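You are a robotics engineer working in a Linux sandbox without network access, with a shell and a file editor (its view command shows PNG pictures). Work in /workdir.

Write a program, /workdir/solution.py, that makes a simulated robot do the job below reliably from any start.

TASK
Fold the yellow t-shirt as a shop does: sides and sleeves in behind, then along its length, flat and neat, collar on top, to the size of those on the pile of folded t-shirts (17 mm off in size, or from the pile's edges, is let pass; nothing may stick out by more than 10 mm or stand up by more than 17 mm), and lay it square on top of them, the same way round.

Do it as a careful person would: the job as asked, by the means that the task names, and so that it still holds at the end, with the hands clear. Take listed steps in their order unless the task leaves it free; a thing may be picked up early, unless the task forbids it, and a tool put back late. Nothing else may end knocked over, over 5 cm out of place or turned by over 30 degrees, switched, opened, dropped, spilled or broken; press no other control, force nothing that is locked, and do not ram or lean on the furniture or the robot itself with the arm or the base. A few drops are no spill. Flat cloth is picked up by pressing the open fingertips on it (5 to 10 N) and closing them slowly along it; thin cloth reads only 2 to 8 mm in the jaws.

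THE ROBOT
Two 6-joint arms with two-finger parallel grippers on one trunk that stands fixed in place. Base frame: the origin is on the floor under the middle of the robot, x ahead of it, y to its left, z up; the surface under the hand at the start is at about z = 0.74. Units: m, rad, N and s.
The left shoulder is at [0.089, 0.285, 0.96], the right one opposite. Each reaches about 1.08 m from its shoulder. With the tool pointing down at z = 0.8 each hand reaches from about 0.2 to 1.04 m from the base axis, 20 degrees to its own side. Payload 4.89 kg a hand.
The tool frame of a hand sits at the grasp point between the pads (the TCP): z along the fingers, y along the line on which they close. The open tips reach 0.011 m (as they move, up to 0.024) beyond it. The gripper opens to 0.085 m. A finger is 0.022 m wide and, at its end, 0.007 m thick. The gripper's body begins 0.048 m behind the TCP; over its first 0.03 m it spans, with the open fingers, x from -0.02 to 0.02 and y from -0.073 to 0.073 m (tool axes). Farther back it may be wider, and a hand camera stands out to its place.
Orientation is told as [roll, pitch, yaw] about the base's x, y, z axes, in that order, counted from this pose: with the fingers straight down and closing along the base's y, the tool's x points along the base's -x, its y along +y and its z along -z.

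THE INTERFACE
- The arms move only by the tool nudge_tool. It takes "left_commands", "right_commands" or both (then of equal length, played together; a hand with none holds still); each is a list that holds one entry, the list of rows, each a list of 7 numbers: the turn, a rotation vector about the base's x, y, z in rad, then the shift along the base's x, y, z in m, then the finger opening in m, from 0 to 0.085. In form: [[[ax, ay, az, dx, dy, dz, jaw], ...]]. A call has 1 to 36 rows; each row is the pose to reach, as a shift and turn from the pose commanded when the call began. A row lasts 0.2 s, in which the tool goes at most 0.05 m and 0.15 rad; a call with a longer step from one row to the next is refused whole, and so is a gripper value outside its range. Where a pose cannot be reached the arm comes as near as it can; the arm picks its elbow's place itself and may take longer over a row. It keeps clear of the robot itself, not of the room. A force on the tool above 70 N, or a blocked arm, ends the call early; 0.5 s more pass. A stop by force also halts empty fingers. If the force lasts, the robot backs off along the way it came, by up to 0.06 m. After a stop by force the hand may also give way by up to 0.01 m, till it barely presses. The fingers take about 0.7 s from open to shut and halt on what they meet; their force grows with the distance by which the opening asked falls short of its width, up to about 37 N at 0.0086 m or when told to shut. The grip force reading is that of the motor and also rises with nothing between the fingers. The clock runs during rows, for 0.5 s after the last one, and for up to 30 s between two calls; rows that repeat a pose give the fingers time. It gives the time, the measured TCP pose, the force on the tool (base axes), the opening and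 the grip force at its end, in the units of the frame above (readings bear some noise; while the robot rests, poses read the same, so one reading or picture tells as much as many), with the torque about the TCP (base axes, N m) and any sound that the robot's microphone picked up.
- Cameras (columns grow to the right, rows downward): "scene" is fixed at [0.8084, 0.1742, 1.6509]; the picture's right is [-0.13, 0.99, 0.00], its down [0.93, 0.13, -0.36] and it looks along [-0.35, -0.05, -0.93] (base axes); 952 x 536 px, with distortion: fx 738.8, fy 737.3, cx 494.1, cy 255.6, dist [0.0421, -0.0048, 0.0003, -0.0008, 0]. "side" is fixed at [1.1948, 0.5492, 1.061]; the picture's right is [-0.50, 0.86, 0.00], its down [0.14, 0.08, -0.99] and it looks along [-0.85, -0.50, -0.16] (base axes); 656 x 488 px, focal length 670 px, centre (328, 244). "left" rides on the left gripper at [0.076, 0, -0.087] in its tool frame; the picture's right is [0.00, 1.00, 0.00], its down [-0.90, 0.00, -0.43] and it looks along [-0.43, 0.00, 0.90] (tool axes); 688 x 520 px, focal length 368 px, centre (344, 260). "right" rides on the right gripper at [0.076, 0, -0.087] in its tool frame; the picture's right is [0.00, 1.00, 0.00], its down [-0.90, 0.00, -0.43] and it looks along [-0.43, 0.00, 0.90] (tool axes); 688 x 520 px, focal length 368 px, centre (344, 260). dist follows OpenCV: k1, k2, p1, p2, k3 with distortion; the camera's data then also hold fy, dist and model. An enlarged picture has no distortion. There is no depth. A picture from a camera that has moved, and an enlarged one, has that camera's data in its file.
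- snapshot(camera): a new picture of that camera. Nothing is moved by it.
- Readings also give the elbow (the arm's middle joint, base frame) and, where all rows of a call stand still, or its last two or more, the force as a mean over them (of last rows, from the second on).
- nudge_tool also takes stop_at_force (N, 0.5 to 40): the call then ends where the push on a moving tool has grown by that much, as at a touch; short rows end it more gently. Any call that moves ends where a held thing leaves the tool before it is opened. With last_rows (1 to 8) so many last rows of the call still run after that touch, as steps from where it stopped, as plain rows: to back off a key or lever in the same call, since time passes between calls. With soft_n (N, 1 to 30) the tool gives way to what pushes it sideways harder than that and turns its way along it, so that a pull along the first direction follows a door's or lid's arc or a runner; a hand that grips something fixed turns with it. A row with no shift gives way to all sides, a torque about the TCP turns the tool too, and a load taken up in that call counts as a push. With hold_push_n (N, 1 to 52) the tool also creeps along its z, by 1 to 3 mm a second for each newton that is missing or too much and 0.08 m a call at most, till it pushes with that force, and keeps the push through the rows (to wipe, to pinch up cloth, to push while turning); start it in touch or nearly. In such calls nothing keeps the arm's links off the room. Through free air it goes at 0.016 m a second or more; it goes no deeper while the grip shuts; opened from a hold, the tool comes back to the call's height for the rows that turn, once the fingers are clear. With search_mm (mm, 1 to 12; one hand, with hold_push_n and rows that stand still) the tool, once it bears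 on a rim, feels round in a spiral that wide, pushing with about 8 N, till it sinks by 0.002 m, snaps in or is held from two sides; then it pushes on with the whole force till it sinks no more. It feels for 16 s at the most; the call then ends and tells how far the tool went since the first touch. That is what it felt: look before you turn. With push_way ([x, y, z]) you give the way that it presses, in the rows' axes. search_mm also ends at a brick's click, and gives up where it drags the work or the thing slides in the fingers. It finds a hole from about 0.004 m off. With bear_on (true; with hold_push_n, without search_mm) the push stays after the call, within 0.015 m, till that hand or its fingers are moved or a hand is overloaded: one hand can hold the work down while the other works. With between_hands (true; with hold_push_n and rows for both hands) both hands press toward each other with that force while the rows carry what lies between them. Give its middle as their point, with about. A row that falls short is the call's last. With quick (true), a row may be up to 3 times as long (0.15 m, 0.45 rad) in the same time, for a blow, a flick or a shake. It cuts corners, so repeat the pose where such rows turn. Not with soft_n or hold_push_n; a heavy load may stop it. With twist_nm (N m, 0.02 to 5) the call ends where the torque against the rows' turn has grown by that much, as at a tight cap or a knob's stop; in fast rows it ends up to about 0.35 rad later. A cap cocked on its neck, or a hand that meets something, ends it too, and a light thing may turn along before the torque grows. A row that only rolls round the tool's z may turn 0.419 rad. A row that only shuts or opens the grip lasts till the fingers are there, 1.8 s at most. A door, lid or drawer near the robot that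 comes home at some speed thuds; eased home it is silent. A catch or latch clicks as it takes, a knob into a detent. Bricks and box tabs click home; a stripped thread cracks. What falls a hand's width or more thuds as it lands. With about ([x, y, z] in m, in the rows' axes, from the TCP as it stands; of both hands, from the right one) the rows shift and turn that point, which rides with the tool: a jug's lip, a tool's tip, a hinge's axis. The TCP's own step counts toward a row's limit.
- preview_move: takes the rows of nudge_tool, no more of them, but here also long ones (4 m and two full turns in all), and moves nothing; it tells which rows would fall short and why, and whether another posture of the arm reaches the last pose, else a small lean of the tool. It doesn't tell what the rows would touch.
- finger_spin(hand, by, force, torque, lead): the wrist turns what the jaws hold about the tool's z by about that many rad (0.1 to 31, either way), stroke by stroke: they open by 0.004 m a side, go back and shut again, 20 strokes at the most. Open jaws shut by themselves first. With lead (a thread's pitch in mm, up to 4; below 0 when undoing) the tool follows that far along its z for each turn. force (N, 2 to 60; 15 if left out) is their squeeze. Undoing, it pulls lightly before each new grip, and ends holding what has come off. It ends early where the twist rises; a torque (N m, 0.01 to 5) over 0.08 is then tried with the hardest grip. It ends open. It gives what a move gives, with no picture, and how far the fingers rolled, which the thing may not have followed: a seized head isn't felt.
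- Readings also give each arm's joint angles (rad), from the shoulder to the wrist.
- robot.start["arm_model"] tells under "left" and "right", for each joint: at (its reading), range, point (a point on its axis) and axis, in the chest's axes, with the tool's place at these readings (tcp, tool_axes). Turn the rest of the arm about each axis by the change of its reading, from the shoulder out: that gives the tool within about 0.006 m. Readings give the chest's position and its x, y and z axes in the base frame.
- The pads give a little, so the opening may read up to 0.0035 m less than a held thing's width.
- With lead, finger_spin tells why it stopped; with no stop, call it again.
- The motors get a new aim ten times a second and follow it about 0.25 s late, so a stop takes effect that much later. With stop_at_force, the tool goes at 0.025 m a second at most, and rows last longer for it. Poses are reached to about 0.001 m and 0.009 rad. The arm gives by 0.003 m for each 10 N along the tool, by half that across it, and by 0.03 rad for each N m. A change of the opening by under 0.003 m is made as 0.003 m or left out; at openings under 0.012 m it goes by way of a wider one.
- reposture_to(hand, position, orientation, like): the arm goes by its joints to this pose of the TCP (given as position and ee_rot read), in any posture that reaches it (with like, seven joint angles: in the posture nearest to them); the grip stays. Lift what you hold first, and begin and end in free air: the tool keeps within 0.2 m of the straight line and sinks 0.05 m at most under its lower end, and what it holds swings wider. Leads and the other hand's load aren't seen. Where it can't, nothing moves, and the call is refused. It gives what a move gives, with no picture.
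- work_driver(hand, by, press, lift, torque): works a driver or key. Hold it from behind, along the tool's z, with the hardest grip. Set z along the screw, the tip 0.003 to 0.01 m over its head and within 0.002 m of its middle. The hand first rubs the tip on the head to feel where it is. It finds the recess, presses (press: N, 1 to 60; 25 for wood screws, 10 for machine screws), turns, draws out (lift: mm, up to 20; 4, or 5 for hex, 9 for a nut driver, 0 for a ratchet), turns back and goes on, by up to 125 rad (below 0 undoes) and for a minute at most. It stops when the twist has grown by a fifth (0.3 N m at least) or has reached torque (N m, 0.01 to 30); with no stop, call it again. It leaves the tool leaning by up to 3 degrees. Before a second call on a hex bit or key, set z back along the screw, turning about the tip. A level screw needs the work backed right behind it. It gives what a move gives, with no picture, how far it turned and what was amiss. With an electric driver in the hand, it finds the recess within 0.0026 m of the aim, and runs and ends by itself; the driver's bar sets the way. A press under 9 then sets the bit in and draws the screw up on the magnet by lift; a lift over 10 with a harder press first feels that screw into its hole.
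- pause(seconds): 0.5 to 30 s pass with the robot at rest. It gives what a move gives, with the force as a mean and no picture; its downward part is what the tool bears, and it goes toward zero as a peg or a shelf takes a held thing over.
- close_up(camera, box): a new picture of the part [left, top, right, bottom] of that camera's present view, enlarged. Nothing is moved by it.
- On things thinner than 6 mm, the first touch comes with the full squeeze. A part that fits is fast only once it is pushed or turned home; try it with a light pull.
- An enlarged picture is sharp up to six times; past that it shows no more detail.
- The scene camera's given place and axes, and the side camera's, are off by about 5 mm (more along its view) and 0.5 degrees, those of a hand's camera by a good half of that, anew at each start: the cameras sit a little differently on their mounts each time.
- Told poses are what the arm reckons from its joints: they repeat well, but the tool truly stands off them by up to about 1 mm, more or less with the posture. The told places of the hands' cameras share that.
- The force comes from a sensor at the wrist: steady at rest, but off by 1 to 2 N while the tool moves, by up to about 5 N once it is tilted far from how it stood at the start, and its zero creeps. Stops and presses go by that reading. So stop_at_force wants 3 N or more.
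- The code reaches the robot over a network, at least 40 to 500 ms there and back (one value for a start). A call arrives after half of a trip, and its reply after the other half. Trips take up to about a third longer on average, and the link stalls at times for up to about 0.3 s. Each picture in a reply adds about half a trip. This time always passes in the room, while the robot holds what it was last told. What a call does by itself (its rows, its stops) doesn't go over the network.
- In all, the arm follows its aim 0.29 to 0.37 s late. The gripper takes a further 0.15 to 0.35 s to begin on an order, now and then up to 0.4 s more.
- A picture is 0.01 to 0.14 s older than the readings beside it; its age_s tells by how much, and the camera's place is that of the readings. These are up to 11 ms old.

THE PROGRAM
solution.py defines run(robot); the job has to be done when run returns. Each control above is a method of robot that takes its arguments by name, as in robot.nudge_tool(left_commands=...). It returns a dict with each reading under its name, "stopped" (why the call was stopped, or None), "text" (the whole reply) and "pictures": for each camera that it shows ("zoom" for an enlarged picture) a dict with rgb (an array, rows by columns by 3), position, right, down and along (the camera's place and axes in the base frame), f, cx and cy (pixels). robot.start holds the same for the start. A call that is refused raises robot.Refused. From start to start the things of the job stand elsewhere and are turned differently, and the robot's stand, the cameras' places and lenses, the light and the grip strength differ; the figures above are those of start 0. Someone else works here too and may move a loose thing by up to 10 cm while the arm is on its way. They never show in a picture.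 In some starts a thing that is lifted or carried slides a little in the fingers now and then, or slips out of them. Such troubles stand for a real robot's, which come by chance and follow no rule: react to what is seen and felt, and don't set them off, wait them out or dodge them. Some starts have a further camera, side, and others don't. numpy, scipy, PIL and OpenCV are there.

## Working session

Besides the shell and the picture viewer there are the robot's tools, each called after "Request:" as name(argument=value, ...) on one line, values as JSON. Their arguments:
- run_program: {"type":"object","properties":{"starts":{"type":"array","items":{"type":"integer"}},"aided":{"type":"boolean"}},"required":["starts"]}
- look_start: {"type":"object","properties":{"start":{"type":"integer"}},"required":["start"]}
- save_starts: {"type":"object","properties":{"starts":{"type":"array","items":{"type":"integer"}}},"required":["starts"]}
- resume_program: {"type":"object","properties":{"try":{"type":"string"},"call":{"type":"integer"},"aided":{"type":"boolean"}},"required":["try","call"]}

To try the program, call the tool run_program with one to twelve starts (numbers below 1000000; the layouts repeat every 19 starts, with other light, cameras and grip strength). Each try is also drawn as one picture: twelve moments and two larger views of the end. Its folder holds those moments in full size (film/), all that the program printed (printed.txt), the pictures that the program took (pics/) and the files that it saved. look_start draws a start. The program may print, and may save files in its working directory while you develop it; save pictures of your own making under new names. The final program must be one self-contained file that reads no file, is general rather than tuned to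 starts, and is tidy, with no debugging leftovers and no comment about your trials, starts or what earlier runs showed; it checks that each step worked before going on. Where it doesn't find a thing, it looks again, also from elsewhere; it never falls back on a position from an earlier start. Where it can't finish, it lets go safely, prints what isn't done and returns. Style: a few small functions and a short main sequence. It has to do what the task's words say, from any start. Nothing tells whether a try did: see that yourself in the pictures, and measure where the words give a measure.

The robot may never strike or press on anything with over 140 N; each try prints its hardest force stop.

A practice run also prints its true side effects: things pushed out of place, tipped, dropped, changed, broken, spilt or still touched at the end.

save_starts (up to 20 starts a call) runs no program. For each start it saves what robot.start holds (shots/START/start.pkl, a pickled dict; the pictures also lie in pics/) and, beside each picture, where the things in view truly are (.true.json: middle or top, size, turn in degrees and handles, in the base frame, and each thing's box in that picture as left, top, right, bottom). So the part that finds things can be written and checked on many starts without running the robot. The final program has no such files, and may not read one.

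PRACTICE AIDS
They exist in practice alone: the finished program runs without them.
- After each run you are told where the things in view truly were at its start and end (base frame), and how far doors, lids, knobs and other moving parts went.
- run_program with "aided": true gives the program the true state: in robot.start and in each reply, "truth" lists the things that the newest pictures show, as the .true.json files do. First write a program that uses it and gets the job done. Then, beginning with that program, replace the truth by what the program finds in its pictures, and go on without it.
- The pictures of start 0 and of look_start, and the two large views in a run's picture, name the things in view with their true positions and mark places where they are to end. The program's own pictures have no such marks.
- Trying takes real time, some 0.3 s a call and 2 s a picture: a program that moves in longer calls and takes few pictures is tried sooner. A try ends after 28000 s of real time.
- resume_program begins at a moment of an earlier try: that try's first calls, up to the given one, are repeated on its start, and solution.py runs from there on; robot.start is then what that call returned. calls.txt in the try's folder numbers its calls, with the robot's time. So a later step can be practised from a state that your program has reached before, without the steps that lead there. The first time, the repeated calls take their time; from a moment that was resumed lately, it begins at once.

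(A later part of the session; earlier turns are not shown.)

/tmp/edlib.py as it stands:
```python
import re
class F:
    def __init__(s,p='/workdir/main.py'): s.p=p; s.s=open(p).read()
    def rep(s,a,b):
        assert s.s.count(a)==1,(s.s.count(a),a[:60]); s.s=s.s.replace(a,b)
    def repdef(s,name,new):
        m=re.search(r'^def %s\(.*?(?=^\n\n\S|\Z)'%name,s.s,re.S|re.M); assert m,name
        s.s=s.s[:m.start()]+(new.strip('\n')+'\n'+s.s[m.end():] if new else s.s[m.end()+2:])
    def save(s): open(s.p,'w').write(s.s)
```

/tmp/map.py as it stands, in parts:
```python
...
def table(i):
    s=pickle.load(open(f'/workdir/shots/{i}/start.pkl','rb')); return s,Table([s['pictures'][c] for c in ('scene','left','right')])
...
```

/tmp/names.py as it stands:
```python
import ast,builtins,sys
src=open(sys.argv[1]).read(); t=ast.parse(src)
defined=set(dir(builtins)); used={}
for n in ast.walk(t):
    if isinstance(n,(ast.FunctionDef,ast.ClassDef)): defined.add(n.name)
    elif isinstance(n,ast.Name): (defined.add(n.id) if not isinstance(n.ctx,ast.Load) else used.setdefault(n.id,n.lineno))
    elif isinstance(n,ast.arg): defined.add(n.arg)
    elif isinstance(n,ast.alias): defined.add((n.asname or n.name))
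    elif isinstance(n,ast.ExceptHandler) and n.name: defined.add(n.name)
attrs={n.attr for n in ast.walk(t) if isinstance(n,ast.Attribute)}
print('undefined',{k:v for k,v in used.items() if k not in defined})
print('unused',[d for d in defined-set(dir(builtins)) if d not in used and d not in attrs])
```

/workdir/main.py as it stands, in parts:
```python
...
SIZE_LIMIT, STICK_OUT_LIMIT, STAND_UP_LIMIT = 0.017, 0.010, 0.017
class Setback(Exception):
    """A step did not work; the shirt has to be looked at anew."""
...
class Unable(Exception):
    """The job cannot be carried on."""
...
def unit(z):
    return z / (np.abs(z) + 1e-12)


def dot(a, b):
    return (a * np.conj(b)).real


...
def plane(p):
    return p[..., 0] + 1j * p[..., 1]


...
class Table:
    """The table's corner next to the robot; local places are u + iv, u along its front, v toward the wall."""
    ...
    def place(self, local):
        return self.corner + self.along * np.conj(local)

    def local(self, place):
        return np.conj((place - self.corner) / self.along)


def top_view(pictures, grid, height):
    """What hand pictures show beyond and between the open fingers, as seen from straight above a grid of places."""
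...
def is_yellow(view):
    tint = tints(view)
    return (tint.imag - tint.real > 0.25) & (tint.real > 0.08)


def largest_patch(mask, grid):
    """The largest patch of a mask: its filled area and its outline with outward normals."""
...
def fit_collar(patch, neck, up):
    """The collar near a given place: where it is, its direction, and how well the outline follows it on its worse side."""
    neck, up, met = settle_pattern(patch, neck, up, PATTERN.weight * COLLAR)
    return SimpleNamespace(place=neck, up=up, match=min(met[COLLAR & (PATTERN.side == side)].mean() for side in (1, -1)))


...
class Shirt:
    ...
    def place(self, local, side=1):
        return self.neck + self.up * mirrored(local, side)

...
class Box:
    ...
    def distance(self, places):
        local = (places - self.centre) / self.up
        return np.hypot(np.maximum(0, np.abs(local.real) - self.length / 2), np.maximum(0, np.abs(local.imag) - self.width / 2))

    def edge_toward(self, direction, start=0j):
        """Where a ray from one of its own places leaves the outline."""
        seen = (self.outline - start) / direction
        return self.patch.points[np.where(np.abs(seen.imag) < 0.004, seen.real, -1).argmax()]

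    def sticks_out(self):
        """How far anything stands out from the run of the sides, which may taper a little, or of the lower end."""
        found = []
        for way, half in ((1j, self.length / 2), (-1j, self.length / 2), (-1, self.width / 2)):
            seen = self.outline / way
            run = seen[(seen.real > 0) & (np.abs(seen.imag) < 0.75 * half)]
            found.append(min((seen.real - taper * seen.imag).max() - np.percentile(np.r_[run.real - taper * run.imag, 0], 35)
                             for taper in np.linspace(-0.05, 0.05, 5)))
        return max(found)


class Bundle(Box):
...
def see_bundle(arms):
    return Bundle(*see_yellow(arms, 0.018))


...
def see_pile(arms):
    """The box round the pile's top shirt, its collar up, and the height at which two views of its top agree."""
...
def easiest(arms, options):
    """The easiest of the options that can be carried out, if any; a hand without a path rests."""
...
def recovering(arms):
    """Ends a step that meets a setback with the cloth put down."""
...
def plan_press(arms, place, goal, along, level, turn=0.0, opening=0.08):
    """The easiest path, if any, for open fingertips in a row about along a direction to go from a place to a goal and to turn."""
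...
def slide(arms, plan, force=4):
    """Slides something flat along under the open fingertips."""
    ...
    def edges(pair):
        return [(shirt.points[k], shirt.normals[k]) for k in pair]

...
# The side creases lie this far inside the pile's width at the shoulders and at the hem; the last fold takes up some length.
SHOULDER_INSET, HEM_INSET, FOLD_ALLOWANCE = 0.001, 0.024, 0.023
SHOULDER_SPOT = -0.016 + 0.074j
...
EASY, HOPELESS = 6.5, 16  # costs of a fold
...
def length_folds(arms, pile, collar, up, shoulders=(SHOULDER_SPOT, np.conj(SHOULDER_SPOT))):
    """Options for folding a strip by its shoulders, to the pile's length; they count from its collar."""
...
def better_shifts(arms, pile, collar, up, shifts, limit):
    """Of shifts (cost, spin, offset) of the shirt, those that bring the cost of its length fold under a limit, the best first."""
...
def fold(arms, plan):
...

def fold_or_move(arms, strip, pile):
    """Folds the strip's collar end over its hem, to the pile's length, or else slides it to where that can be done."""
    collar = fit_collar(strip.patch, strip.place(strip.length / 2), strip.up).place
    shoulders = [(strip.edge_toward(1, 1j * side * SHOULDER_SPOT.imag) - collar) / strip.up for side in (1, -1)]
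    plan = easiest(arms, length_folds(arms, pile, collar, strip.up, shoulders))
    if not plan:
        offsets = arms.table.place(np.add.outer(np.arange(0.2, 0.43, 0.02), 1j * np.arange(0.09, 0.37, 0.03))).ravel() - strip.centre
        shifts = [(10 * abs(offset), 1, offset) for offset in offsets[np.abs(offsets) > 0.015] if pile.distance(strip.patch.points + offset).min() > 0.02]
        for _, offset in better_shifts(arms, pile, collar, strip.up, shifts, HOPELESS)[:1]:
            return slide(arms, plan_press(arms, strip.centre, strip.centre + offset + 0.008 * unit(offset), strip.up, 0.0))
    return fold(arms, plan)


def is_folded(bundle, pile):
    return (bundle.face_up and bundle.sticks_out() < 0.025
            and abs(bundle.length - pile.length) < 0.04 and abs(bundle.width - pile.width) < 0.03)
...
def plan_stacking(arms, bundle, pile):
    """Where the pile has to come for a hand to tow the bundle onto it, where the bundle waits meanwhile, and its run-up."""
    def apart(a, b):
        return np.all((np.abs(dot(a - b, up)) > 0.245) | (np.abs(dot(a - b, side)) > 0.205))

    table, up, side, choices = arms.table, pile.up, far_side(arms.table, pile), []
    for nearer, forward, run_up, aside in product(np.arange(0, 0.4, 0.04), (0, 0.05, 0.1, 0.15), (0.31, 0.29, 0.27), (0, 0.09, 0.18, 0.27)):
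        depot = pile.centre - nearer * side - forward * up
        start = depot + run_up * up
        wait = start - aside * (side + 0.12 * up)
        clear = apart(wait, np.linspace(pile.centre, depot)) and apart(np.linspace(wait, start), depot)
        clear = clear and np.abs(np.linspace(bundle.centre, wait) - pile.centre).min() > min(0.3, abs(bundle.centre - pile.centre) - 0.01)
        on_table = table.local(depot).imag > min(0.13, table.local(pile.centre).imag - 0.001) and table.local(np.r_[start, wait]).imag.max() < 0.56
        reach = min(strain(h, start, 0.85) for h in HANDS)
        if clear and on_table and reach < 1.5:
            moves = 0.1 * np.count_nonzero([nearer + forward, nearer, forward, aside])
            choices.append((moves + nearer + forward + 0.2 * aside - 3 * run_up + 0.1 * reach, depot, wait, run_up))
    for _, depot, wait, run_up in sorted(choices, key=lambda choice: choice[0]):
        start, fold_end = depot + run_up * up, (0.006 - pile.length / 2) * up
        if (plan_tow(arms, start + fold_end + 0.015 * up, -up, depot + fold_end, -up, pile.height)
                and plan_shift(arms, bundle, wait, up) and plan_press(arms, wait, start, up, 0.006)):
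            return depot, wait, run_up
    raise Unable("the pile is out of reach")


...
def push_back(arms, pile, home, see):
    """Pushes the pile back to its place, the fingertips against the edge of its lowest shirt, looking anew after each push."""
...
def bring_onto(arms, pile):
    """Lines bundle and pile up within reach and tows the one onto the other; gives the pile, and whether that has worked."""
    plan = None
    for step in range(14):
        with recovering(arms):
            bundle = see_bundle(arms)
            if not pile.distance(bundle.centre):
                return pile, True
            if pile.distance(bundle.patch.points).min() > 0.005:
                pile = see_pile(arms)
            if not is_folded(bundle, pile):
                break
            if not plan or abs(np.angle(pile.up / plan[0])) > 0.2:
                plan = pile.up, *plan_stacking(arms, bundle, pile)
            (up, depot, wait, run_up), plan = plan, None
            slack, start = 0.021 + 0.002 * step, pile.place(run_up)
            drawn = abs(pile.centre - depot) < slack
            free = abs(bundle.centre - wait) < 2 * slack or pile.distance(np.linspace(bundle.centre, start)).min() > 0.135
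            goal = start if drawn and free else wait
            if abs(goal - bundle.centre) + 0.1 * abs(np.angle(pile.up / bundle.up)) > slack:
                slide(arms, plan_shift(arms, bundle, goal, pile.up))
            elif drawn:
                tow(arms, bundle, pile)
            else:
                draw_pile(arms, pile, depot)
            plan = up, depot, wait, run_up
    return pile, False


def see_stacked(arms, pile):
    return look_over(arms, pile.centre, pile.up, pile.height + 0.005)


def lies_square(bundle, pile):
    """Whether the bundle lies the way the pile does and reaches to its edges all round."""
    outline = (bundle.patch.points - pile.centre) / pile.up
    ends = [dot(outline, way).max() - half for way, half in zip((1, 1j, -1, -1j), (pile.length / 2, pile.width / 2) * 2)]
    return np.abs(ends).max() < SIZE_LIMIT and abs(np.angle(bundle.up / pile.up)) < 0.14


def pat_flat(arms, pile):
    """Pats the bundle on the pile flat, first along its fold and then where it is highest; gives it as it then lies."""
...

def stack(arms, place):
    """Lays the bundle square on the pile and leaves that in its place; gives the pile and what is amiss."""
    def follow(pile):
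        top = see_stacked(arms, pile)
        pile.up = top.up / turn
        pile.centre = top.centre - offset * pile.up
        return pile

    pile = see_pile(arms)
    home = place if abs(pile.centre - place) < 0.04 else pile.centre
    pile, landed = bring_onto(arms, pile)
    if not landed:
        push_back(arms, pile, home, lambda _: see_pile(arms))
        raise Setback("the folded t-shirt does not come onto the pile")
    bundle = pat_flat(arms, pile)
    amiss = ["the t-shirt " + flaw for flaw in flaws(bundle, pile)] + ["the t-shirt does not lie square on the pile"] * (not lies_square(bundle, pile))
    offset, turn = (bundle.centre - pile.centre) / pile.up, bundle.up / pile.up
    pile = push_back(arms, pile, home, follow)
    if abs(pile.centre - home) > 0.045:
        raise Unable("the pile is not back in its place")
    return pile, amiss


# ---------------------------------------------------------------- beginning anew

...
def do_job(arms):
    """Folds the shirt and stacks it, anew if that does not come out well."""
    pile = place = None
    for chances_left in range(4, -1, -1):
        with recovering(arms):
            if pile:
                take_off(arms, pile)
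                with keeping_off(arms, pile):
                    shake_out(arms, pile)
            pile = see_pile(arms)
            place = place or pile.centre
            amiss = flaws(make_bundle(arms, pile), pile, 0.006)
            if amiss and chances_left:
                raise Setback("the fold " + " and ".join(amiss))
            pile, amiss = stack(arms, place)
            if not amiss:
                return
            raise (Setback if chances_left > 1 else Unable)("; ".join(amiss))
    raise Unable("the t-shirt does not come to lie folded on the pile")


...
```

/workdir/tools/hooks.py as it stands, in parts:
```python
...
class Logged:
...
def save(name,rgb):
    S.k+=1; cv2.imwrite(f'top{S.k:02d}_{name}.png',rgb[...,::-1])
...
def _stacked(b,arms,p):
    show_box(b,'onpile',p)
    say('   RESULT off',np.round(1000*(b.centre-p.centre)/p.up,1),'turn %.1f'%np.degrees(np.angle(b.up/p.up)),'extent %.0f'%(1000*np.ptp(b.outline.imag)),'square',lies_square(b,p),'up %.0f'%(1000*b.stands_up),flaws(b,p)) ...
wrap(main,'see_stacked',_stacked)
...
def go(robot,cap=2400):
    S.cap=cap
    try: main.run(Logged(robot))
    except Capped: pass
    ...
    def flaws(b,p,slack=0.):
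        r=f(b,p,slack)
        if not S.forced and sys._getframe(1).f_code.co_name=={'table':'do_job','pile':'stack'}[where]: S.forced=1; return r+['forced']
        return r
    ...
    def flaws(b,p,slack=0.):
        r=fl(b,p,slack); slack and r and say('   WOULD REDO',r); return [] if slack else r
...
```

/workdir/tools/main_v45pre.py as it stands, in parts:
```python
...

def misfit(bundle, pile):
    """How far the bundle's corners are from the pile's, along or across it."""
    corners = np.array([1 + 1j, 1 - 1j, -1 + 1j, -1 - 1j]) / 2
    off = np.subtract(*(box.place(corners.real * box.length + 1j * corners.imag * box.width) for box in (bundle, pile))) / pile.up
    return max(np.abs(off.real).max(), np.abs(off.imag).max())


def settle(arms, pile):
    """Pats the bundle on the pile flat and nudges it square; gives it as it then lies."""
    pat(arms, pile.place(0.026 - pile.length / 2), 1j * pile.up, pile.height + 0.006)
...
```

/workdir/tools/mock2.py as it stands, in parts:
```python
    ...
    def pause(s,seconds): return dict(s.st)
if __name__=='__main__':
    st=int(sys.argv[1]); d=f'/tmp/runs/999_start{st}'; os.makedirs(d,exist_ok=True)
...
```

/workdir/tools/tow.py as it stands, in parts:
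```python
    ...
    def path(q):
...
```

View /workdir/viz/a.jpg

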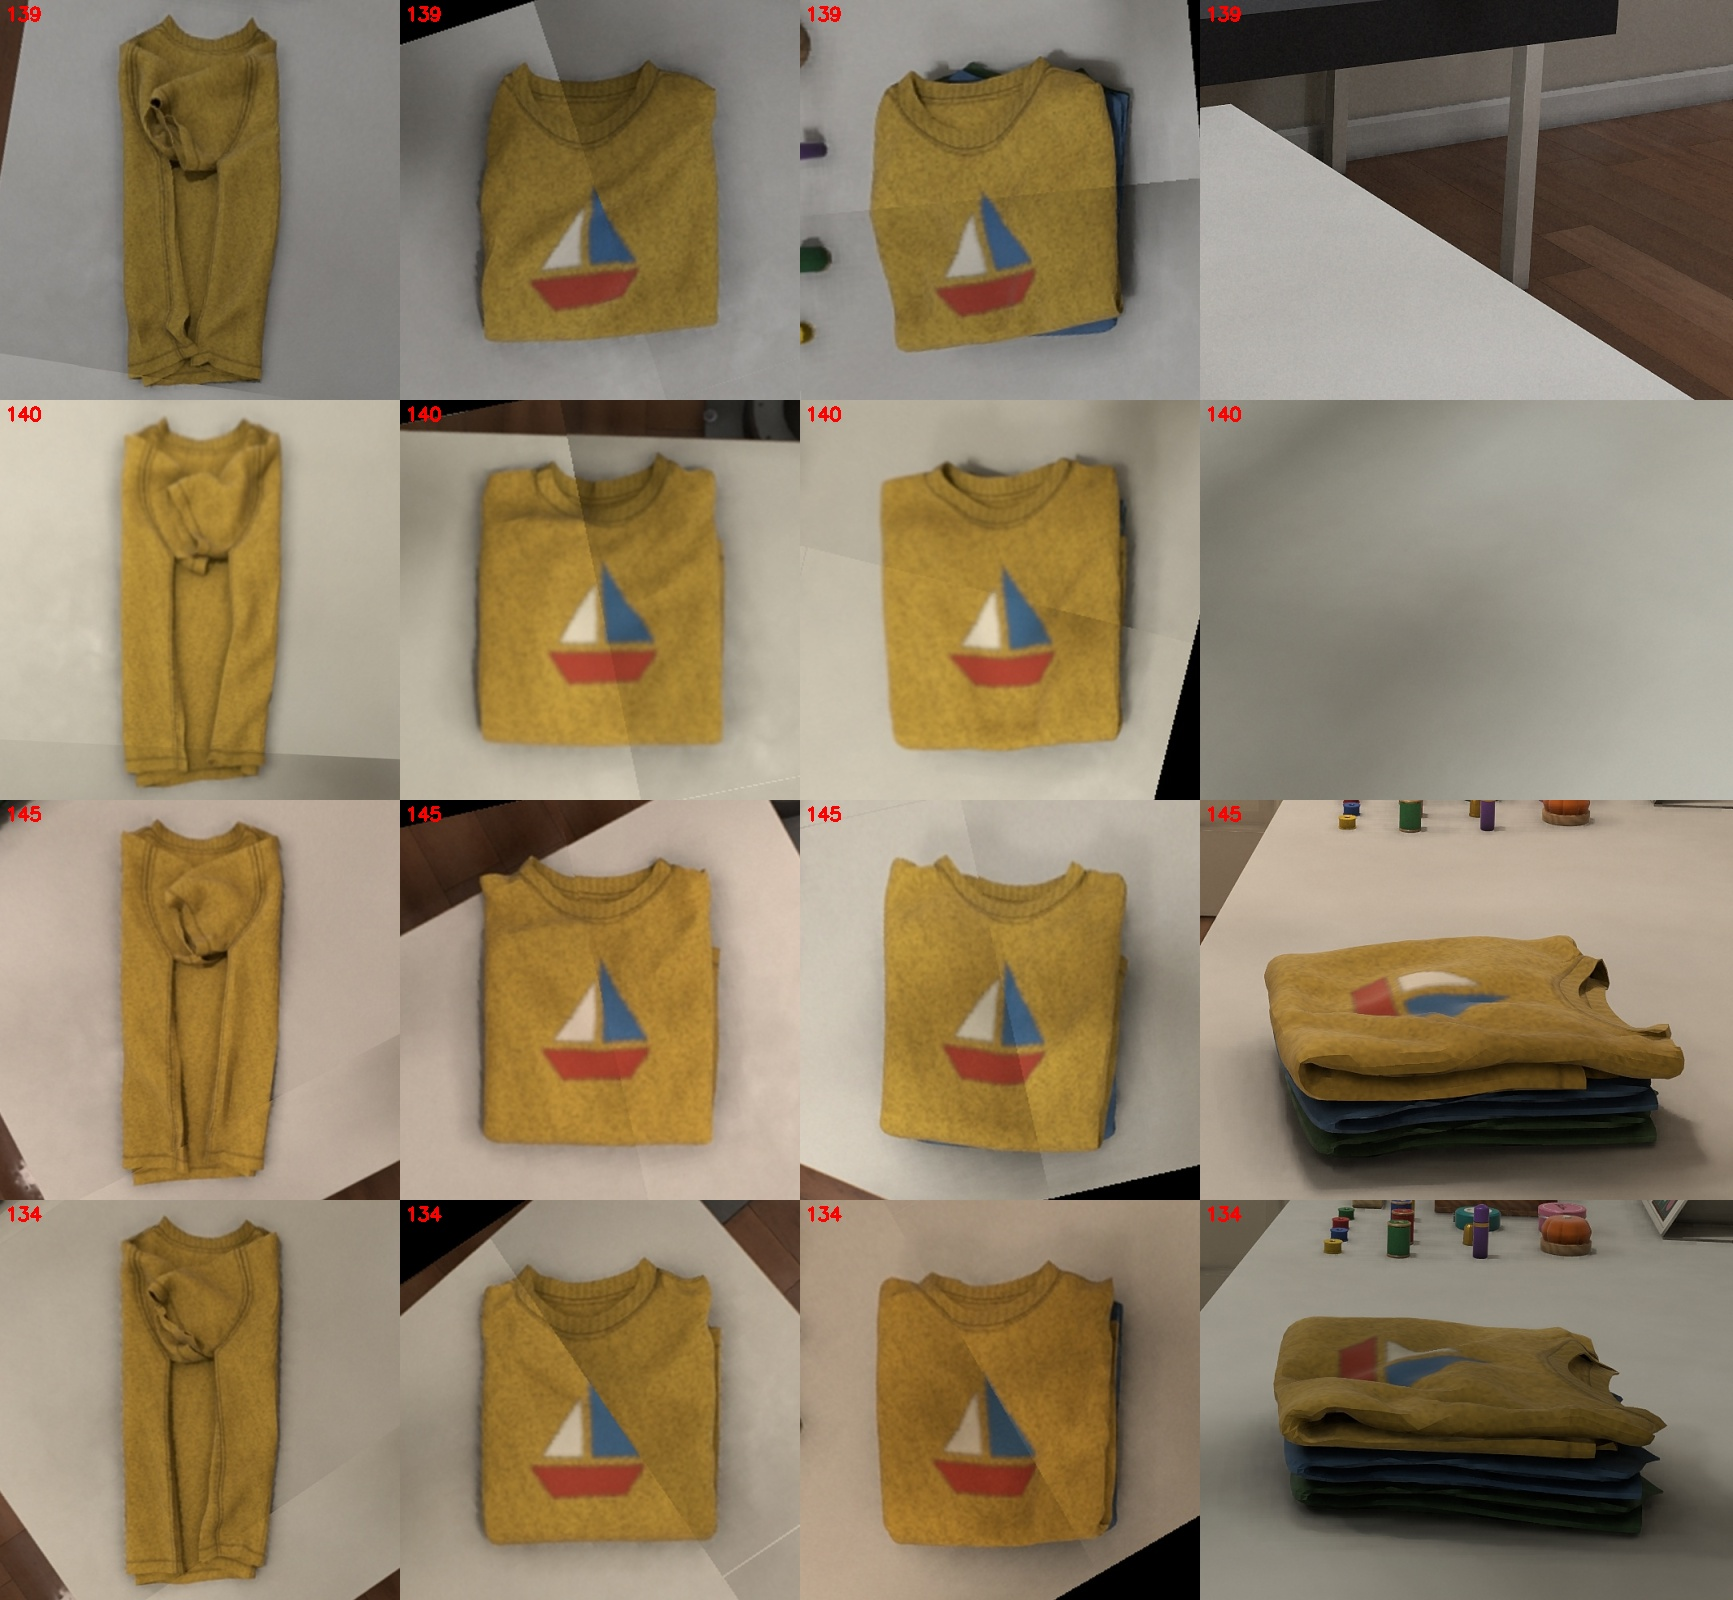

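```bash
cd /workdir; cat > /tmp/cl.py <<'E'
import sys,glob; sys.path[:0]=['/workdir']
import cv2,numpy as np
from main import *
for d in sorted(glob.glob('/workdir/runs/05[1234]_*')):
    fs=sorted(glob.glob(d+'/raw*_strip.jpg')); bs=sorted(glob.glob(d+'/raw*_bundle.jpg'))
    if not fs or not bs: continue
    im=cv2.imread(fs[0])[...,::-1].copy(); g=np.add.outer(np.arange(1,-1,-1/250),1j*np.arange(1,-1,-1/250))*.24
    P=largest_patch(is_yellow(im),g).points; top=P.real.max()
    def sides(P,xs): return [(P.imag[abs(P.real-x)<.004].max(),P.imag[abs(P.real-x)<.004].min()) for x in xs]
    S=np.array(sides(P,top-np.array([.05,.1,.15,.2,.25,.3,.35,.39])))*1000
    im=cv2.imread(bs[0])[...,::-1].copy(); g=g/.24*.16
    B=largest_patch(is_yellow(im),g).points; T=np.array(sides(B,B.real.min()+np.array([.02,.08,.14,.175,.19])))*1000
    print(d[-12:],'mid',S.mean(1).round().astype(int),'w',(S[:,0]-S[:,1]).round().astype(int)[[0,2,4,7]],'| L',T[:,0].round().astype(int),'R',-T[:,1].round().astype(int))
E
python3 /tmp/cl.py | sed 's/  */ /g'; python3 - <<'E'
import cv2,glob,numpy as np
ims=[cv2.resize(cv2.imread(sorted(glob.glob(f'/workdir/runs/054_start{s}/raw*_bundle.jpg'))[0])[40:460,60:440],None,fx=1.2,fy=1.2,interpolation=cv2.INTER_CUBIC) for s in (140,145,134)]
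cv2.imwrite('/workdir/viz/a.jpg',np.hstack(ims))
E
```

```text
051_start100 mid [-2 1 0 -3 -3 1 4 2] w [199 187 192 165] | L [ 98 106 105 106 96] R [102 105 110 117 98]
051_start103 mid [ 4 1 -2 -1 1 1 -1 1] w [204 199 193 163] | L [ 99 104 99 102 103] R [ 95 100 102 104 106]
051_start104 mid [-2 -1 0 0 1 0 3 6] w [171 168 175 155] | L [88 89 91 76 77] R [88 89 89 88 87]
051_start106 mid [ 3 1 1 0 0 -1 0 1] w [180 176 170 156] | L [87 86 86 85 88] R [87 86 83 83 87]
051_start108 mid [-2 -2 0 1 2 3 3 4] w [191 189 190 170] | L [ 97 97 101 101 97] R [98 98 98 95 92]
051_start109 mid [-3 -1 1 0 0 1 2 1] w [183 181 180 171] | L [92 89 87 88 81] R [87 90 90 88 86]
051_start110 mid [-2 1 1 1 0 1 0 3] w [191 188 184 164] | L [94 94 95 94 93] R [95 94 93 92 92]
051_start111 mid [-2 1 1 0 0 1 2 2] w [193 184 183 160] | L [ 95 91 98 100 100] R [91 95 95 94 94]
051_start112 mid [-4 0 0 0 0 -1 0 0] w [176 174 170 172] | L [88 91 90 86 89] R [88 90 92 89 83]
051_start113 mid [ 2 1 1 -1 -1 0 2 3] w [197 198 197 170] | L [102 99 99 98 96] R [ 98 100 102 99 98]
/051_start95 mid [-3 0 0 0 0 1 -1 -1] w [188 188 183 168] | L [97 92 99 87 84] R [95 93 93 92 94]
/051_start97 mid [-6 1 1 1 0 0 1 -2] w [187 184 182 159] | L [91 90 93 93 91] R [93 91 90 92 93]
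052_start106 mid [ 1 2 0 0 -1 0 1 1] w [187 179 177 166] | L [92 87 88 86 90] R [87 87 88 83 86]
052_start111 mid [-2 -1 0 0 0 2 4 5] w [196 191 188 167] | L [91 99 98 97 96] R [99 98 99 97 97]
052_start119 mid [-5 -3 -2 0 3 6 5 5] w [181 177 172 148] | L [92 93 92 91 92] R [89 93 94 84 79]
052_start132 mid [-1 4 2 2 -1 1 1 3] w [184 176 168 155] | L [88 90 90 91 89] R [90 90 89 84 89]
053_start135 mid [-3 -1 -1 -1 1 1 2 3] w [194 190 183 161] | L [93 93 94 90 89] R [97 93 92 93 97]
053_start141 mid [ 5 2 -1 -2 0 1 4 5] w [189 186 183 147] | L [93 93 95 97 98] R [ 96 89 92 97 101]
053_start142 mid [ 0 0 0 0 -1 0 3 6] w [187 181 185 172] | L [94 91 91 89 92] R [89 92 94 88 86]
053_start144 mid [-3 0 1 0 0 -1 0 1] w [180 176 176 165] | L [90 88 88 90 88] R [89 89 90 85 85]
054_start134 mid [ 0 -1 0 0 0 0 3 5] w [186 184 185 168] | L [93 95 93 95 94] R [93 94 95 95 88]
054_start139 mid [ 3 1 -1 -2 -1 3 6 6] w [184 185 184 158] | L [93 93 91 88 86] R [93 93 92 90 92]
054_start140 mid [-2 -1 -1 -1 1 2 6 7] w [187 188 186 168] | L [96 97 97 94 94] R [97 97 98 92 91]
054_start145 mid [-1 -1 0 0 0 2 5 7] w [187 187 184 168] | L [93 92 92 91 92] R [89 93 93 87 87]
```

View /workdir/viz/a.jpg

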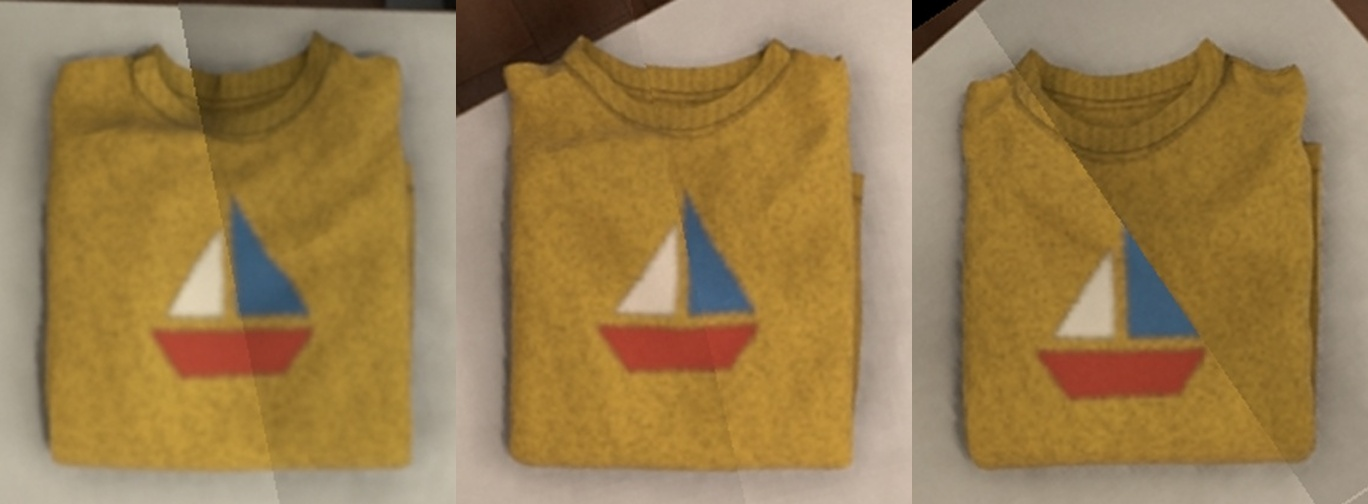

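```bash
cd /workdir; python3 - <<'E'
import cv2,glob,numpy as np
rows=[]
for kind,k in (('bundle',0),('onpile',-1)):
    ims=[]
    for s in ('051_start95','052_start119','053_start142','052_start132','051_start111'):
        f=sorted(glob.glob(f'/workdir/runs/{s}/raw*_{kind}.jpg')); f=[x for x in f][k if s not in('053_start142','052_start111') else 0]
        ims.append(cv2.imread(f)[40:460,70:430])
    rows.append(np.hstack(ims))
cv2.imwrite('/workdir/viz/a.jpg',np.vstack(rows))
E
```

```text
(no output)
```

View /workdir/viz/a.jpg

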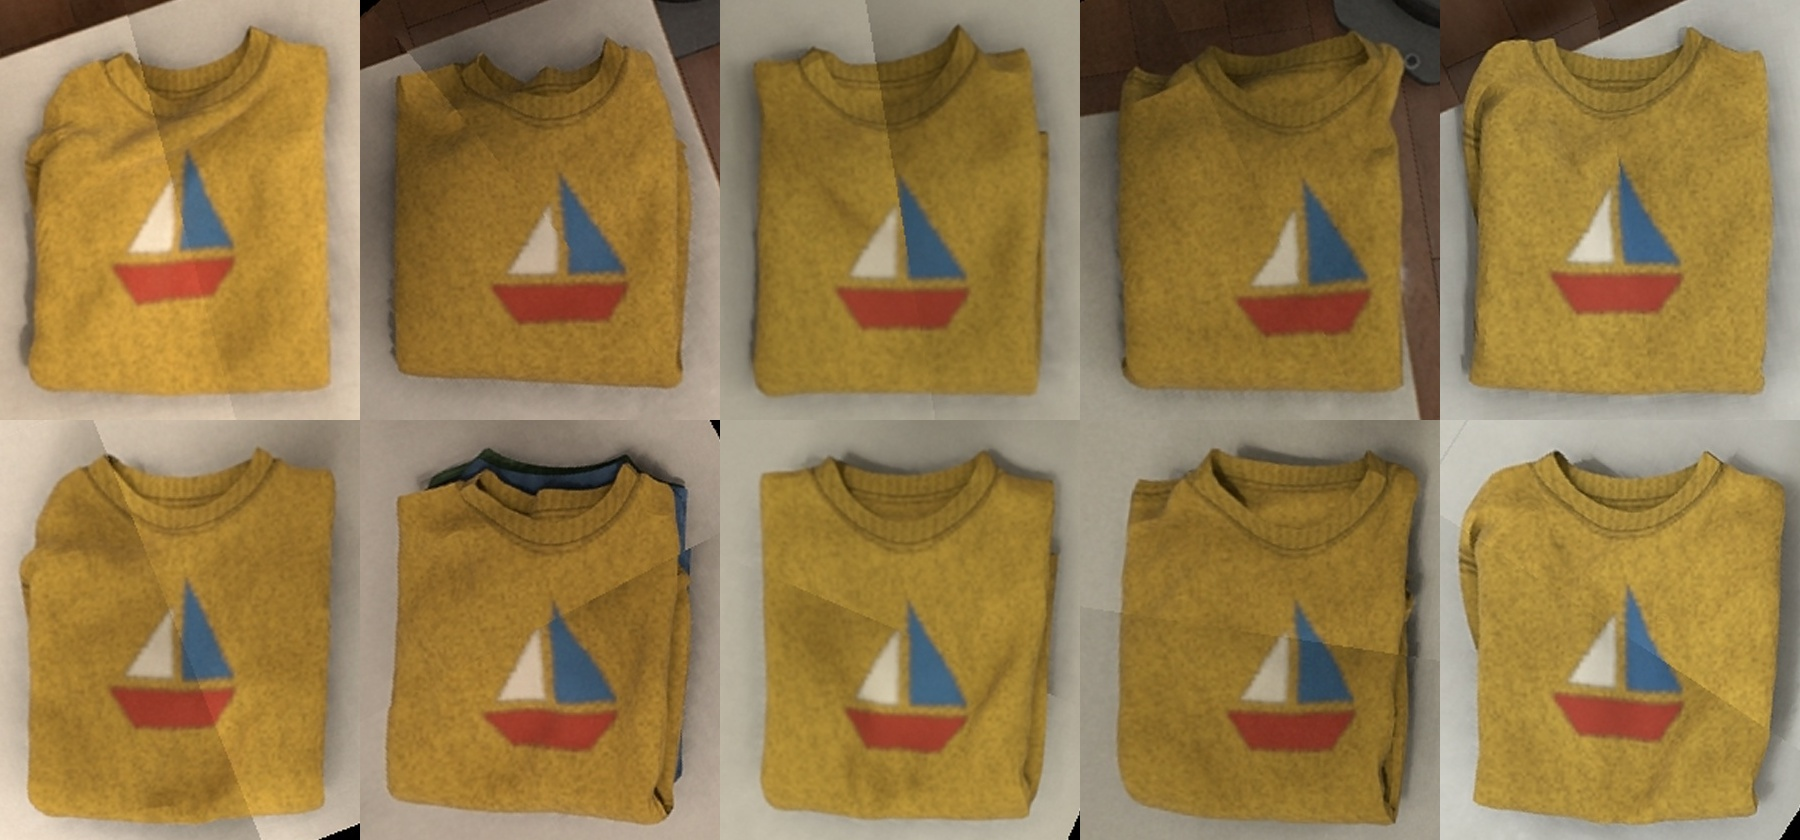

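```bash
cd /workdir; cp main.py tools/main_v54.py; cat > /tmp/ed4.py <<'E'
import sys,re; sys.path.insert(0,'/tmp')
from edlib import F
f=F()
f.rep('''    def sticks_out(self):''','''    def middle(self, below_top):
        """The place midway between the sides at some distance from the upper end."""
        return np.mean([self.edge_toward(side, self.length / 2 - below_top + near) for side in (1j, -1j) for near in (-0.01, 0, 0.01)])

    def sticks_out(self):''')
f.repdef('fold_or_move','''
def fold_or_move(arms, strip, pile):
    """Folds the strip's collar end over the middle of its hem, or else slides it to where that can be done."""
    collar = fit_collar(strip.patch, strip.place(strip.length / 2), strip.up).place
    up = unit(strip.middle(0.1) - strip.middle(strip.length - 0.035))
    shoulders = [(strip.edge_toward(1, 1j * side * SHOULDER_SPOT.imag) - collar) / up for side in (1, -1)]
    plan = easiest(arms, length_folds(arms, pile, collar, up, shoulders))
    if not plan:
        offsets = arms.table.place(np.add.outer(np.arange(0.2, 0.43, 0.02), 1j * np.arange(0.09, 0.37, 0.03))).ravel() - strip.centre
        shifts = [(10 * abs(offset), 1, offset) for offset in offsets[np.abs(offsets) > 0.015]
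                  if pile.distance(strip.patch.points + offset).min() > 0.02]
        for _, offset in better_shifts(arms, pile, collar, up, shifts, HOPELESS)[:1]:
            return slide(arms, plan_press(arms, strip.centre, strip.centre + offset + 0.008 * unit(offset), up, 0.0))
    return fold(arms, plan)
''')
f.rep("SHOULDER_INSET, HEM_INSET, FOLD_ALLOWANCE = 0.001, 0.024, 0.023","SHOULDER_INSET, HEM_INSET, FOLD_ALLOWANCE = 0.0005, 0.026, 0.023")
f.rep("- 3 * run_up + 0.1 * reach","- 8 * run_up + 0.1 * reach")
f.rep('''    raise Unable("the pile is out of reach")''','''    raise Setback("the pile is out of reach")''')
f.repdef('lies_square','''
def misfit(bundle, pile):
    """How far the bundle's corners and its outermost points are from the pile's edges."""
    corners = np.array([1 + 1j, 1 - 1j, -1 + 1j, -1 - 1j]) / 2
    off = np.subtract(*(box.place(corners.real * box.length + 1j * corners.imag * box.width) for box in (bundle, pile))) / pile.up
    outline = (bundle.patch.points - pile.centre) / pile.up
    ends = [dot(outline, way).max() - half for way, half in zip((1, 1j, -1, -1j), (pile.length / 2, pile.width / 2) * 2)]
    return np.abs(np.r_[off.real, off.imag, ends]).max()
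''')
f.repdef('stack','''
def stack(arms, place):
    """Lays the bundle on the pile and leaves that in its place; gives the pile and what is amiss with the bundle."""
    def follow(pile):
        tops.append(see_stacked(arms, pile))
        pile.up = tops[-1].up / turn
        pile.centre = tops[-1].centre - offset * pile.up
        return pile

    pile = see_pile(arms)
    home = place if abs(pile.centre - place) < 0.04 else pile.centre
    pile, landed = bring_onto(arms, pile)
    if not landed:
        push_back(arms, pile, home, lambda _: see_pile(arms))
        raise Setback("the folded t-shirt does not come onto the pile")
    tops = [pat_flat(arms, pile)]
    off, offset, turn = misfit(tops[0], pile), (tops[0].centre - pile.centre) / pile.up, tops[0].up / pile.up
    pile = push_back(arms, pile, home, follow)
    if abs(pile.centre - home) > 0.045:
        raise Unable("the pile is not back in its place")
    print(f"The t-shirt measures {1000 * tops[-1].length:.0f} x {1000 * tops[-1].width:.0f} mm and lies within {1000 * off:.0f} mm "
          f"of the edges of the pile, which measures {1000 * pile.length:.0f} x {1000 * pile.width:.0f} mm.")
    return pile, flaws(tops[-1], pile) + ["does not lie square on the pile"] * int(off > SIZE_LIMIT)
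''')
f.rep('''raise Setback("the fold " + " and ".join(amiss))''','''raise Setback("the folded t-shirt " + " and ".join(amiss))''')
f.rep('''raise (Setback if chances_left > 1 else Unable)("; ".join(amiss))''','''raise (Setback if chances_left > 1 else Unable)("the t-shirt on the pile " + " and ".join(amiss))''')
f.rep("    for step in range(14):\n        with recovering(arms):\n            bundle = see_bundle(arms)\n            if not pile","    for step in range(12):\n        with recovering(arms):\n            bundle = see_bundle(arms)\n            if not pile")
f.save()
h=F('/workdir/tools/hooks.py')
h.rep("'square',lies_square(b,p)","'misfit %.0f'%(1000*misfit(b,p))")
h.save()
E
python3 /tmp/ed4.py; python3 /tmp/names.py main.py; cat > solution.py <<'E'
import sys; sys.path.insert(0,'/workdir/tools')
from hooks import *
def run(robot):
    go(robot,cap=2700)
E
(for s in 6 2 5 9 18; do python3 tools/mock3.py $s; done > /tmp/m1.txt 2>&1 & for s in 7 8 12 4 10; do python3 tools/mock3.py $s; done >/tmp/m2.txt 2>&1; wait); for d in 6 2 5 9 18 7 8 12 4 10; do echo $d $(grep "DEPOT\|PRINT" /tmp/runs/999_start$d/log.txt | cut -c4-100 | uniq | head -5); done; grep -A12 Traceback /tmp/m?.txt
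```

```text
undefined {}
unused ['_']
6 DEPOT [0.72 +0.187j 0.493+0.501j] 0.31 PRINT The t-shirt measures 244 x 183 mm and lies within 9 mm of the edges of the pile, which meas
2 DEPOT [0.329+0.242j 0.412+0.541j] 0.31 PRINT The t-shirt measures 240 x 179 mm and lies within 10 mm of the edges of the pile, which mea
5 DEPOT [0.69 +0.185j 0.477+0.413j] 0.31 PRINT The t-shirt measures 244 x 178 mm and lies within 7 mm of the edges of the pile, which meas
9 DEPOT [0.507+0.256j 0.594+0.554j] 0.31 PRINT The t-shirt measures 241 x 179 mm and lies within 10 mm of the edges of the pile, which mea
18 DEPOT [0.634+0.232j 0.368+0.514j] 0.31 PRINT The t-shirt measures 243 x 180 mm and lies within 9 mm of the edges of the pile, which meas
7 DEPOT [0.655+0.198j 0.485+0.546j] 0.31 PRINT The t-shirt measures 242 x 180 mm and lies within 10 mm of the edges of the pile, which mea
8 DEPOT [0.577+0.247j 0.506+0.548j] 0.31 PRINT The t-shirt measures 245 x 183 mm and lies within 8 mm of the edges of the pile, which meas
12 DEPOT [0.305+0.203j 0.402+0.497j] 0.31 PRINT The t-shirt measures 239 x 178 mm and lies within 11 mm of the edges of the pile, which mea
4 DEPOT [0.339+0.231j 0.399+0.535j] 0.31 PRINT The t-shirt measures 240 x 178 mm and lies within 10 mm of the edges of the pile, which mea
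10 DEPOT [0.283+0.222j 0.273+0.535j] 0.31 PRINT The t-shirt measures 238 x 178 mm and lies within 9 mm of the edges of the pile, which meas
```

```bash
cd /workdir; cp main.py solution.py; cp main.py tools/main_v55.py; grep -n "open(\|import \|workdir" solution.py
```

```text
6:from contextlib import contextmanager, suppress
7:from itertools import combinations, compress, permutations, product
8:from types import SimpleNamespace
10:import cv2
11:import numpy as np
12:from scipy.ndimage import gaussian_filter, gaussian_filter1d, grey_opening, maximum_filter1d
13:from scipy.spatial import cKDTree
14:from scipy.spatial.transform import Rotation
```

Request:
run_program(starts=[212,213,214,215,216,217])

```text
start 212: the program ran to its end; ended at 1567 s after 817 calls; force stops 0; side effects: none; picture: runs/055_start212/film.png
truly, at the start (base frame, m): yellow t-shirt middle [0.713, 0.102, 0.766], its own corners (two of the hem, then the upper outer ends) [[0.718, 0.084, 0.741], [0.744, 0.146, 0.741], [0.759, 0.185, 0.745], [0.694, 0.005, 0.741]], the middle of its top edge [0.804, 0.171, 0.741], 24% lying open
truly, at the end (base frame, m): yellow t-shirt middle [0.95, 0.322, 0.795], its own corners (two of the hem, then the upper outer ends) [[1.012, 0.263, 0.791], [1.002, 0.24, 0.8], [1.017, 0.324, 0.804], [0.914, 0.343, 0.795]], the middle of its top edge [1.02, 0.246, 0.788], 25% lying open
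The t-shirt measures 218 x 179 mm and lies within 26 mm of the edges of the pile, which measures 229 x 187 mm.
Setback: the t-shirt on the pile does not lie square on the pile
Setback: the sides do not lie folded in
Setback: a pinch came up empty
Setback: a pinch came up empty
Setback: the sides do not lie folded in
Setback: a pinch came up empty
Setback: a pinch came up empty
Setback: the folded t-shirt is not of the pile's size
Setback: a pinch came up empty
The t-shirt measures 216 x 170 mm and lies within 18 mm of the edges of the pile, which measures 229 x 187 mm.
Not done: the t-shirt on the pile is not of the pile's size and does not lie square on the pile

start 213: the program ran to its end; ended at 354 s after 176 calls; force stops 0; side effects: none; picture: runs/055_start213/film.png
truly, at the start (base frame, m): yellow t-shirt middle [0.712, -0.006, 0.766], its own corners (two of the hem, then the upper outer ends) [[0.713, -0.024, 0.741], [0.751, 0.031, 0.741], [0.775, 0.066, 0.745], [0.673, -0.096, 0.741]], the middle of its top edge [0.816, 0.043, 0.741], 24% lying open; folded blue t-shirt middle [0.916, 0.231, 0.771], turned -125.0 degrees
truly, at the end (base frame, m): yellow t-shirt middle [0.892, 0.241, 0.793], its own corners (two of the hem, then the upper outer ends) [[0.953, 0.226, 0.79], [0.925, 0.19, 0.79], [0.944, 0.241, 0.801], [0.913, 0.253, 0.79]], the middle of its top edge [0.997, 0.194, 0.783], 29% lying open
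The t-shirt measures 232 x 191 mm and lies within 10 mm of the edges of the pile, which measures 229 x 187 mm.

start 214: the program ran to its end; ended at 340 s after 170 calls; force stops 0; side effects: none; picture: runs/055_start214/film.png
truly, at the start (base frame, m): yellow t-shirt middle [0.642, -0.463, 0.766], its own corners (two of the hem, then the upper outer ends) [[0.634, -0.479, 0.741], [0.695, -0.452, 0.741], [0.733, -0.434, 0.745], [0.562, -0.521, 0.741]], the middle of its top edge [0.757, -0.474, 0.741], 24% lying open
truly, at the end (base frame, m): yellow t-shirt middle [0.929, -0.386, 0.794], its own corners (two of the hem, then the upper outer ends) [[0.924, -0.445, 0.791], [0.881, -0.41, 0.79], [0.878, -0.419, 0.792], [0.968, -0.406, 0.798]], the middle of its top edge [0.88, -0.494, 0.783], 31% lying open
The t-shirt measures 239 x 192 mm and lies within 10 mm of the edges of the pile, which measures 233 x 190 mm.

start 215: the program ran to its end; ended at 368 s after 211 calls; force stops 0; side effects: none; picture: runs/055_start215/film.png
truly, at the start (base frame, m): yellow t-shirt middle [0.577, -0.101, 0.766], its own corners (two of the hem, then the upper outer ends) [[0.577, -0.12, 0.741], [0.62, -0.069, 0.741], [0.646, -0.036, 0.745], [0.531, -0.189, 0.741]], the middle of its top edge [0.685, -0.062, 0.741], 24% lying open
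truly, at the end (base frame, m): yellow t-shirt middle [0.959, -0.172, 0.793], its own corners (two of the hem, then the upper outer ends) [[0.986, -0.253, 0.795], [0.953, -0.261, 0.792], [1.008, -0.206, 0.797], [0.971, -0.178, 0.789]], the middle of its top edge [0.968, -0.277, 0.784], 28% lying open
The t-shirt measures 220 x 191 mm and lies within 12 mm of the edges of the pile, which measures 231 x 189 mm.

start 216: the program ran to its end; ended at 474 s after 216 calls; force stops 0; side effects: none; picture: runs/055_start216/film.png
truly, at the start (base frame, m): yellow t-shirt middle [0.575, -0.216, 0.766], its own corners (two of the hem, then the upper outer ends) [[0.563, -0.231, 0.741], [0.629, -0.218, 0.741], [0.67, -0.21, 0.745], [0.484, -0.254, 0.741]], the middle of its top edge [0.684, -0.255, 0.741], 24% lying open
truly, at the end (base frame, m): yellow t-shirt middle [0.917, -0.317, 0.794], its own corners (two of the hem, then the upper outer ends) [[0.926, -0.361, 0.792], [0.937, -0.351, 0.789], [0.969, -0.366, 0.803], [0.936, -0.321, 0.792]], the middle of its top edge [0.964, -0.421, 0.783], 28% lying open
The t-shirt measures 238 x 180 mm and lies within 8 mm of the edges of the pile, which measures 229 x 189 mm.

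start 217: the program ran to its end; ended at 1400 s after 674 calls; force stops 0; side effects: none; picture: runs/055_start217/film.png
truly, at the start (base frame, m): yellow t-shirt middle [0.655, -0.515, 0.766], its own corners (two of the hem, then the upper outer ends) [[0.657, -0.534, 0.741], [0.695, -0.479, 0.741], [0.719, -0.444, 0.745], [0.616, -0.606, 0.741]], the middle of its top edge [0.76, -0.467, 0.741], 24% lying open
truly, at the end (base frame, m): yellow t-shirt middle [0.966, -0.509, 0.793], its own corners (two of the hem, then the upper outer ends) [[0.979, -0.568, 0.79], [0.978, -0.524, 0.789], [0.96, -0.604, 0.79], [1.001, -0.512, 0.796]], the middle of its top edge [0.973, -0.629, 0.786], 30% lying open
The t-shirt measures 228 x 188 mm and lies within 23 mm of the edges of the pile, which measures 231 x 188 mm.
Setback: the t-shirt on the pile does not lie square on the pile
Setback: the t-shirt does not come to lie flat
Setback: the t-shirt does not come to lie flat
The t-shirt measures 241 x 191 mm and lies within 8 mm of the edges of the pile, which measures 231 x 189 mm.
```

```bash
cd /workdir; ls runs/055_start212 runs/055_start212/film | head -30 | tr '\n' ' '; ls runs/055_start212/pics | wc -l; ls runs/055_start212/pics | head -8 | tr '\n' ' '; ls runs/055_start212/pics | tail -4; head -5 runs/055_start212/calls.txt | cut -c1-200; cat runs/055_start212/pics/$(ls runs/055_start212/pics | grep json | tail -1) | head -c 600
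```

```text
runs/055_start212: calls.txt film film.png pics printed.txt solution.py  runs/055_start212/film: 00_0s.png 01_52s.png 02_101s.png 03_162s.png 04_236s.png 05_370s.png 06_513s.png 07_750s.png 08_886s.png 09_1092s.png 10_1276s.png 11_1567s.png 440
000_left.json 000_left.png 000_right.json 000_right.png 000_scene.json 000_scene.png 000_side.json 000_side.png 876_left.json
876_left.png
878_left.json
878_left.png
1 3.5 s nudge_tool
2 3.7 s snapshot
3 7.8 s nudge_tool
4 7.9 s snapshot
5 9.3 s nudge_tool
{"position": [0.8051, 0.3865, 1.1659], "right": [0.112, 0.9937, 0.0001], "down": [0.7974, -0.09, 0.5968], "along": [0.593, -0.0668, -0.8024], "f": 367.5, "cx": 344.0, "cy": 260.0, "age_s": 0.032}
```

```bash
cd /workdir; cat > tools/story.py <<'E'
"""story.py RUN_ST [size ncol first last]: top views rebuilt from the program's pictures"""
import sys,glob,json,pickle; sys.path[:0]=['/workdir']
import cv2,numpy as np
from main import *
def load(d):
    out=[]
    for f in sorted(glob.glob(d+'/pics/*.json'),key=lambda x:int(x.split('/')[-1].split('_')[0])):
        n,c=f.split('/')[-1][:-5].split('_'); p=json.load(open(f)); p['file']=f[:-4]+'png'; p['n']=int(n); p['cam']=c; out.append(p)
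    return out
def rgb(p):
    if 'rgb' not in p: p['rgb']=cv2.imread(p['file'])[...,::-1].copy()
    return p
def groups(d):
    P=load(d); T=Table([rgb(p) for p in P if p['n']==0 and p['cam']!='side']); P=[p for p in P if p['n']]
    if not T.is_clear: T=Table([rgb(p) for p in load(d) if p['n']==0 and p['cam']!='side']+[rgb(P[0])]); P=P[1:]
    G=[]
    for a,b in zip(P,P[1:]):
        if a['cam']!=b['cam'] or b['n']-a['n']>3: continue
        la,lb=(T.local(plane(np.array(p['position']))) for p in (a,b)); same=abs(a['position'][2]-b['position'][2])<.012 and .08<abs(la-lb)<.12
        sv=abs(la.imag-.28)<.01 and abs(lb.imag-.28)<.01 and lb.real<la.real-.02 and la.real>.15 and a['cam']=='right'
        if sv and not same: G.append(('s',a,b))
        elif same: G.append(('d',a,b))
    return T,G
if __name__=='__main__':
    d='/workdir/runs/'+sys.argv[1].replace('_','_start'); size,ncol,first,last=(list(map(int,sys.argv[2:]))+[170,11,0,9999][len(sys.argv)-2:])
    T,G=groups(d); ims=[]
    for k,a,b in G:
        if not first<=a['n']<=last: continue
        g=T.place(np.add.outer(np.arange(1,-.1,-.002),1j*np.arange(-.1,.7,.002))); v=top_view([rgb(a),rgb(b)],g,.01); p=largest_patch(is_yellow(v),g)
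        if k=='d' and (not p or abs(p.centre-plane(np.array(a['position'])))>.45 or p.area<.02): continue
        if k=='d': g=p.centre+T.along*np.add.outer(np.linspace(.19,-.19,size),-1j*np.linspace(-.19,.19,size))
        else: g=T.place(np.add.outer(np.linspace(.68,-.06,size),1j*np.linspace(-.08,.66,size)))
        im=top_view([a,b],g,.02 if k=='d' else .003)[...,::-1].copy(); cv2.putText(im,k+str(a['n']),(2,14),0,.5,(0,0,255),1); ims.append(im)
    ims+=[0*ims[0]]*(-len(ims)%ncol); cv2.imwrite('/workdir/viz/a.jpg',np.vstack([np.hstack(ims[i:i+ncol]) for i in range(0,len(ims),ncol)]))
E
python3 tools/story.py 055_212 170 11
```

```text
(no output)
```

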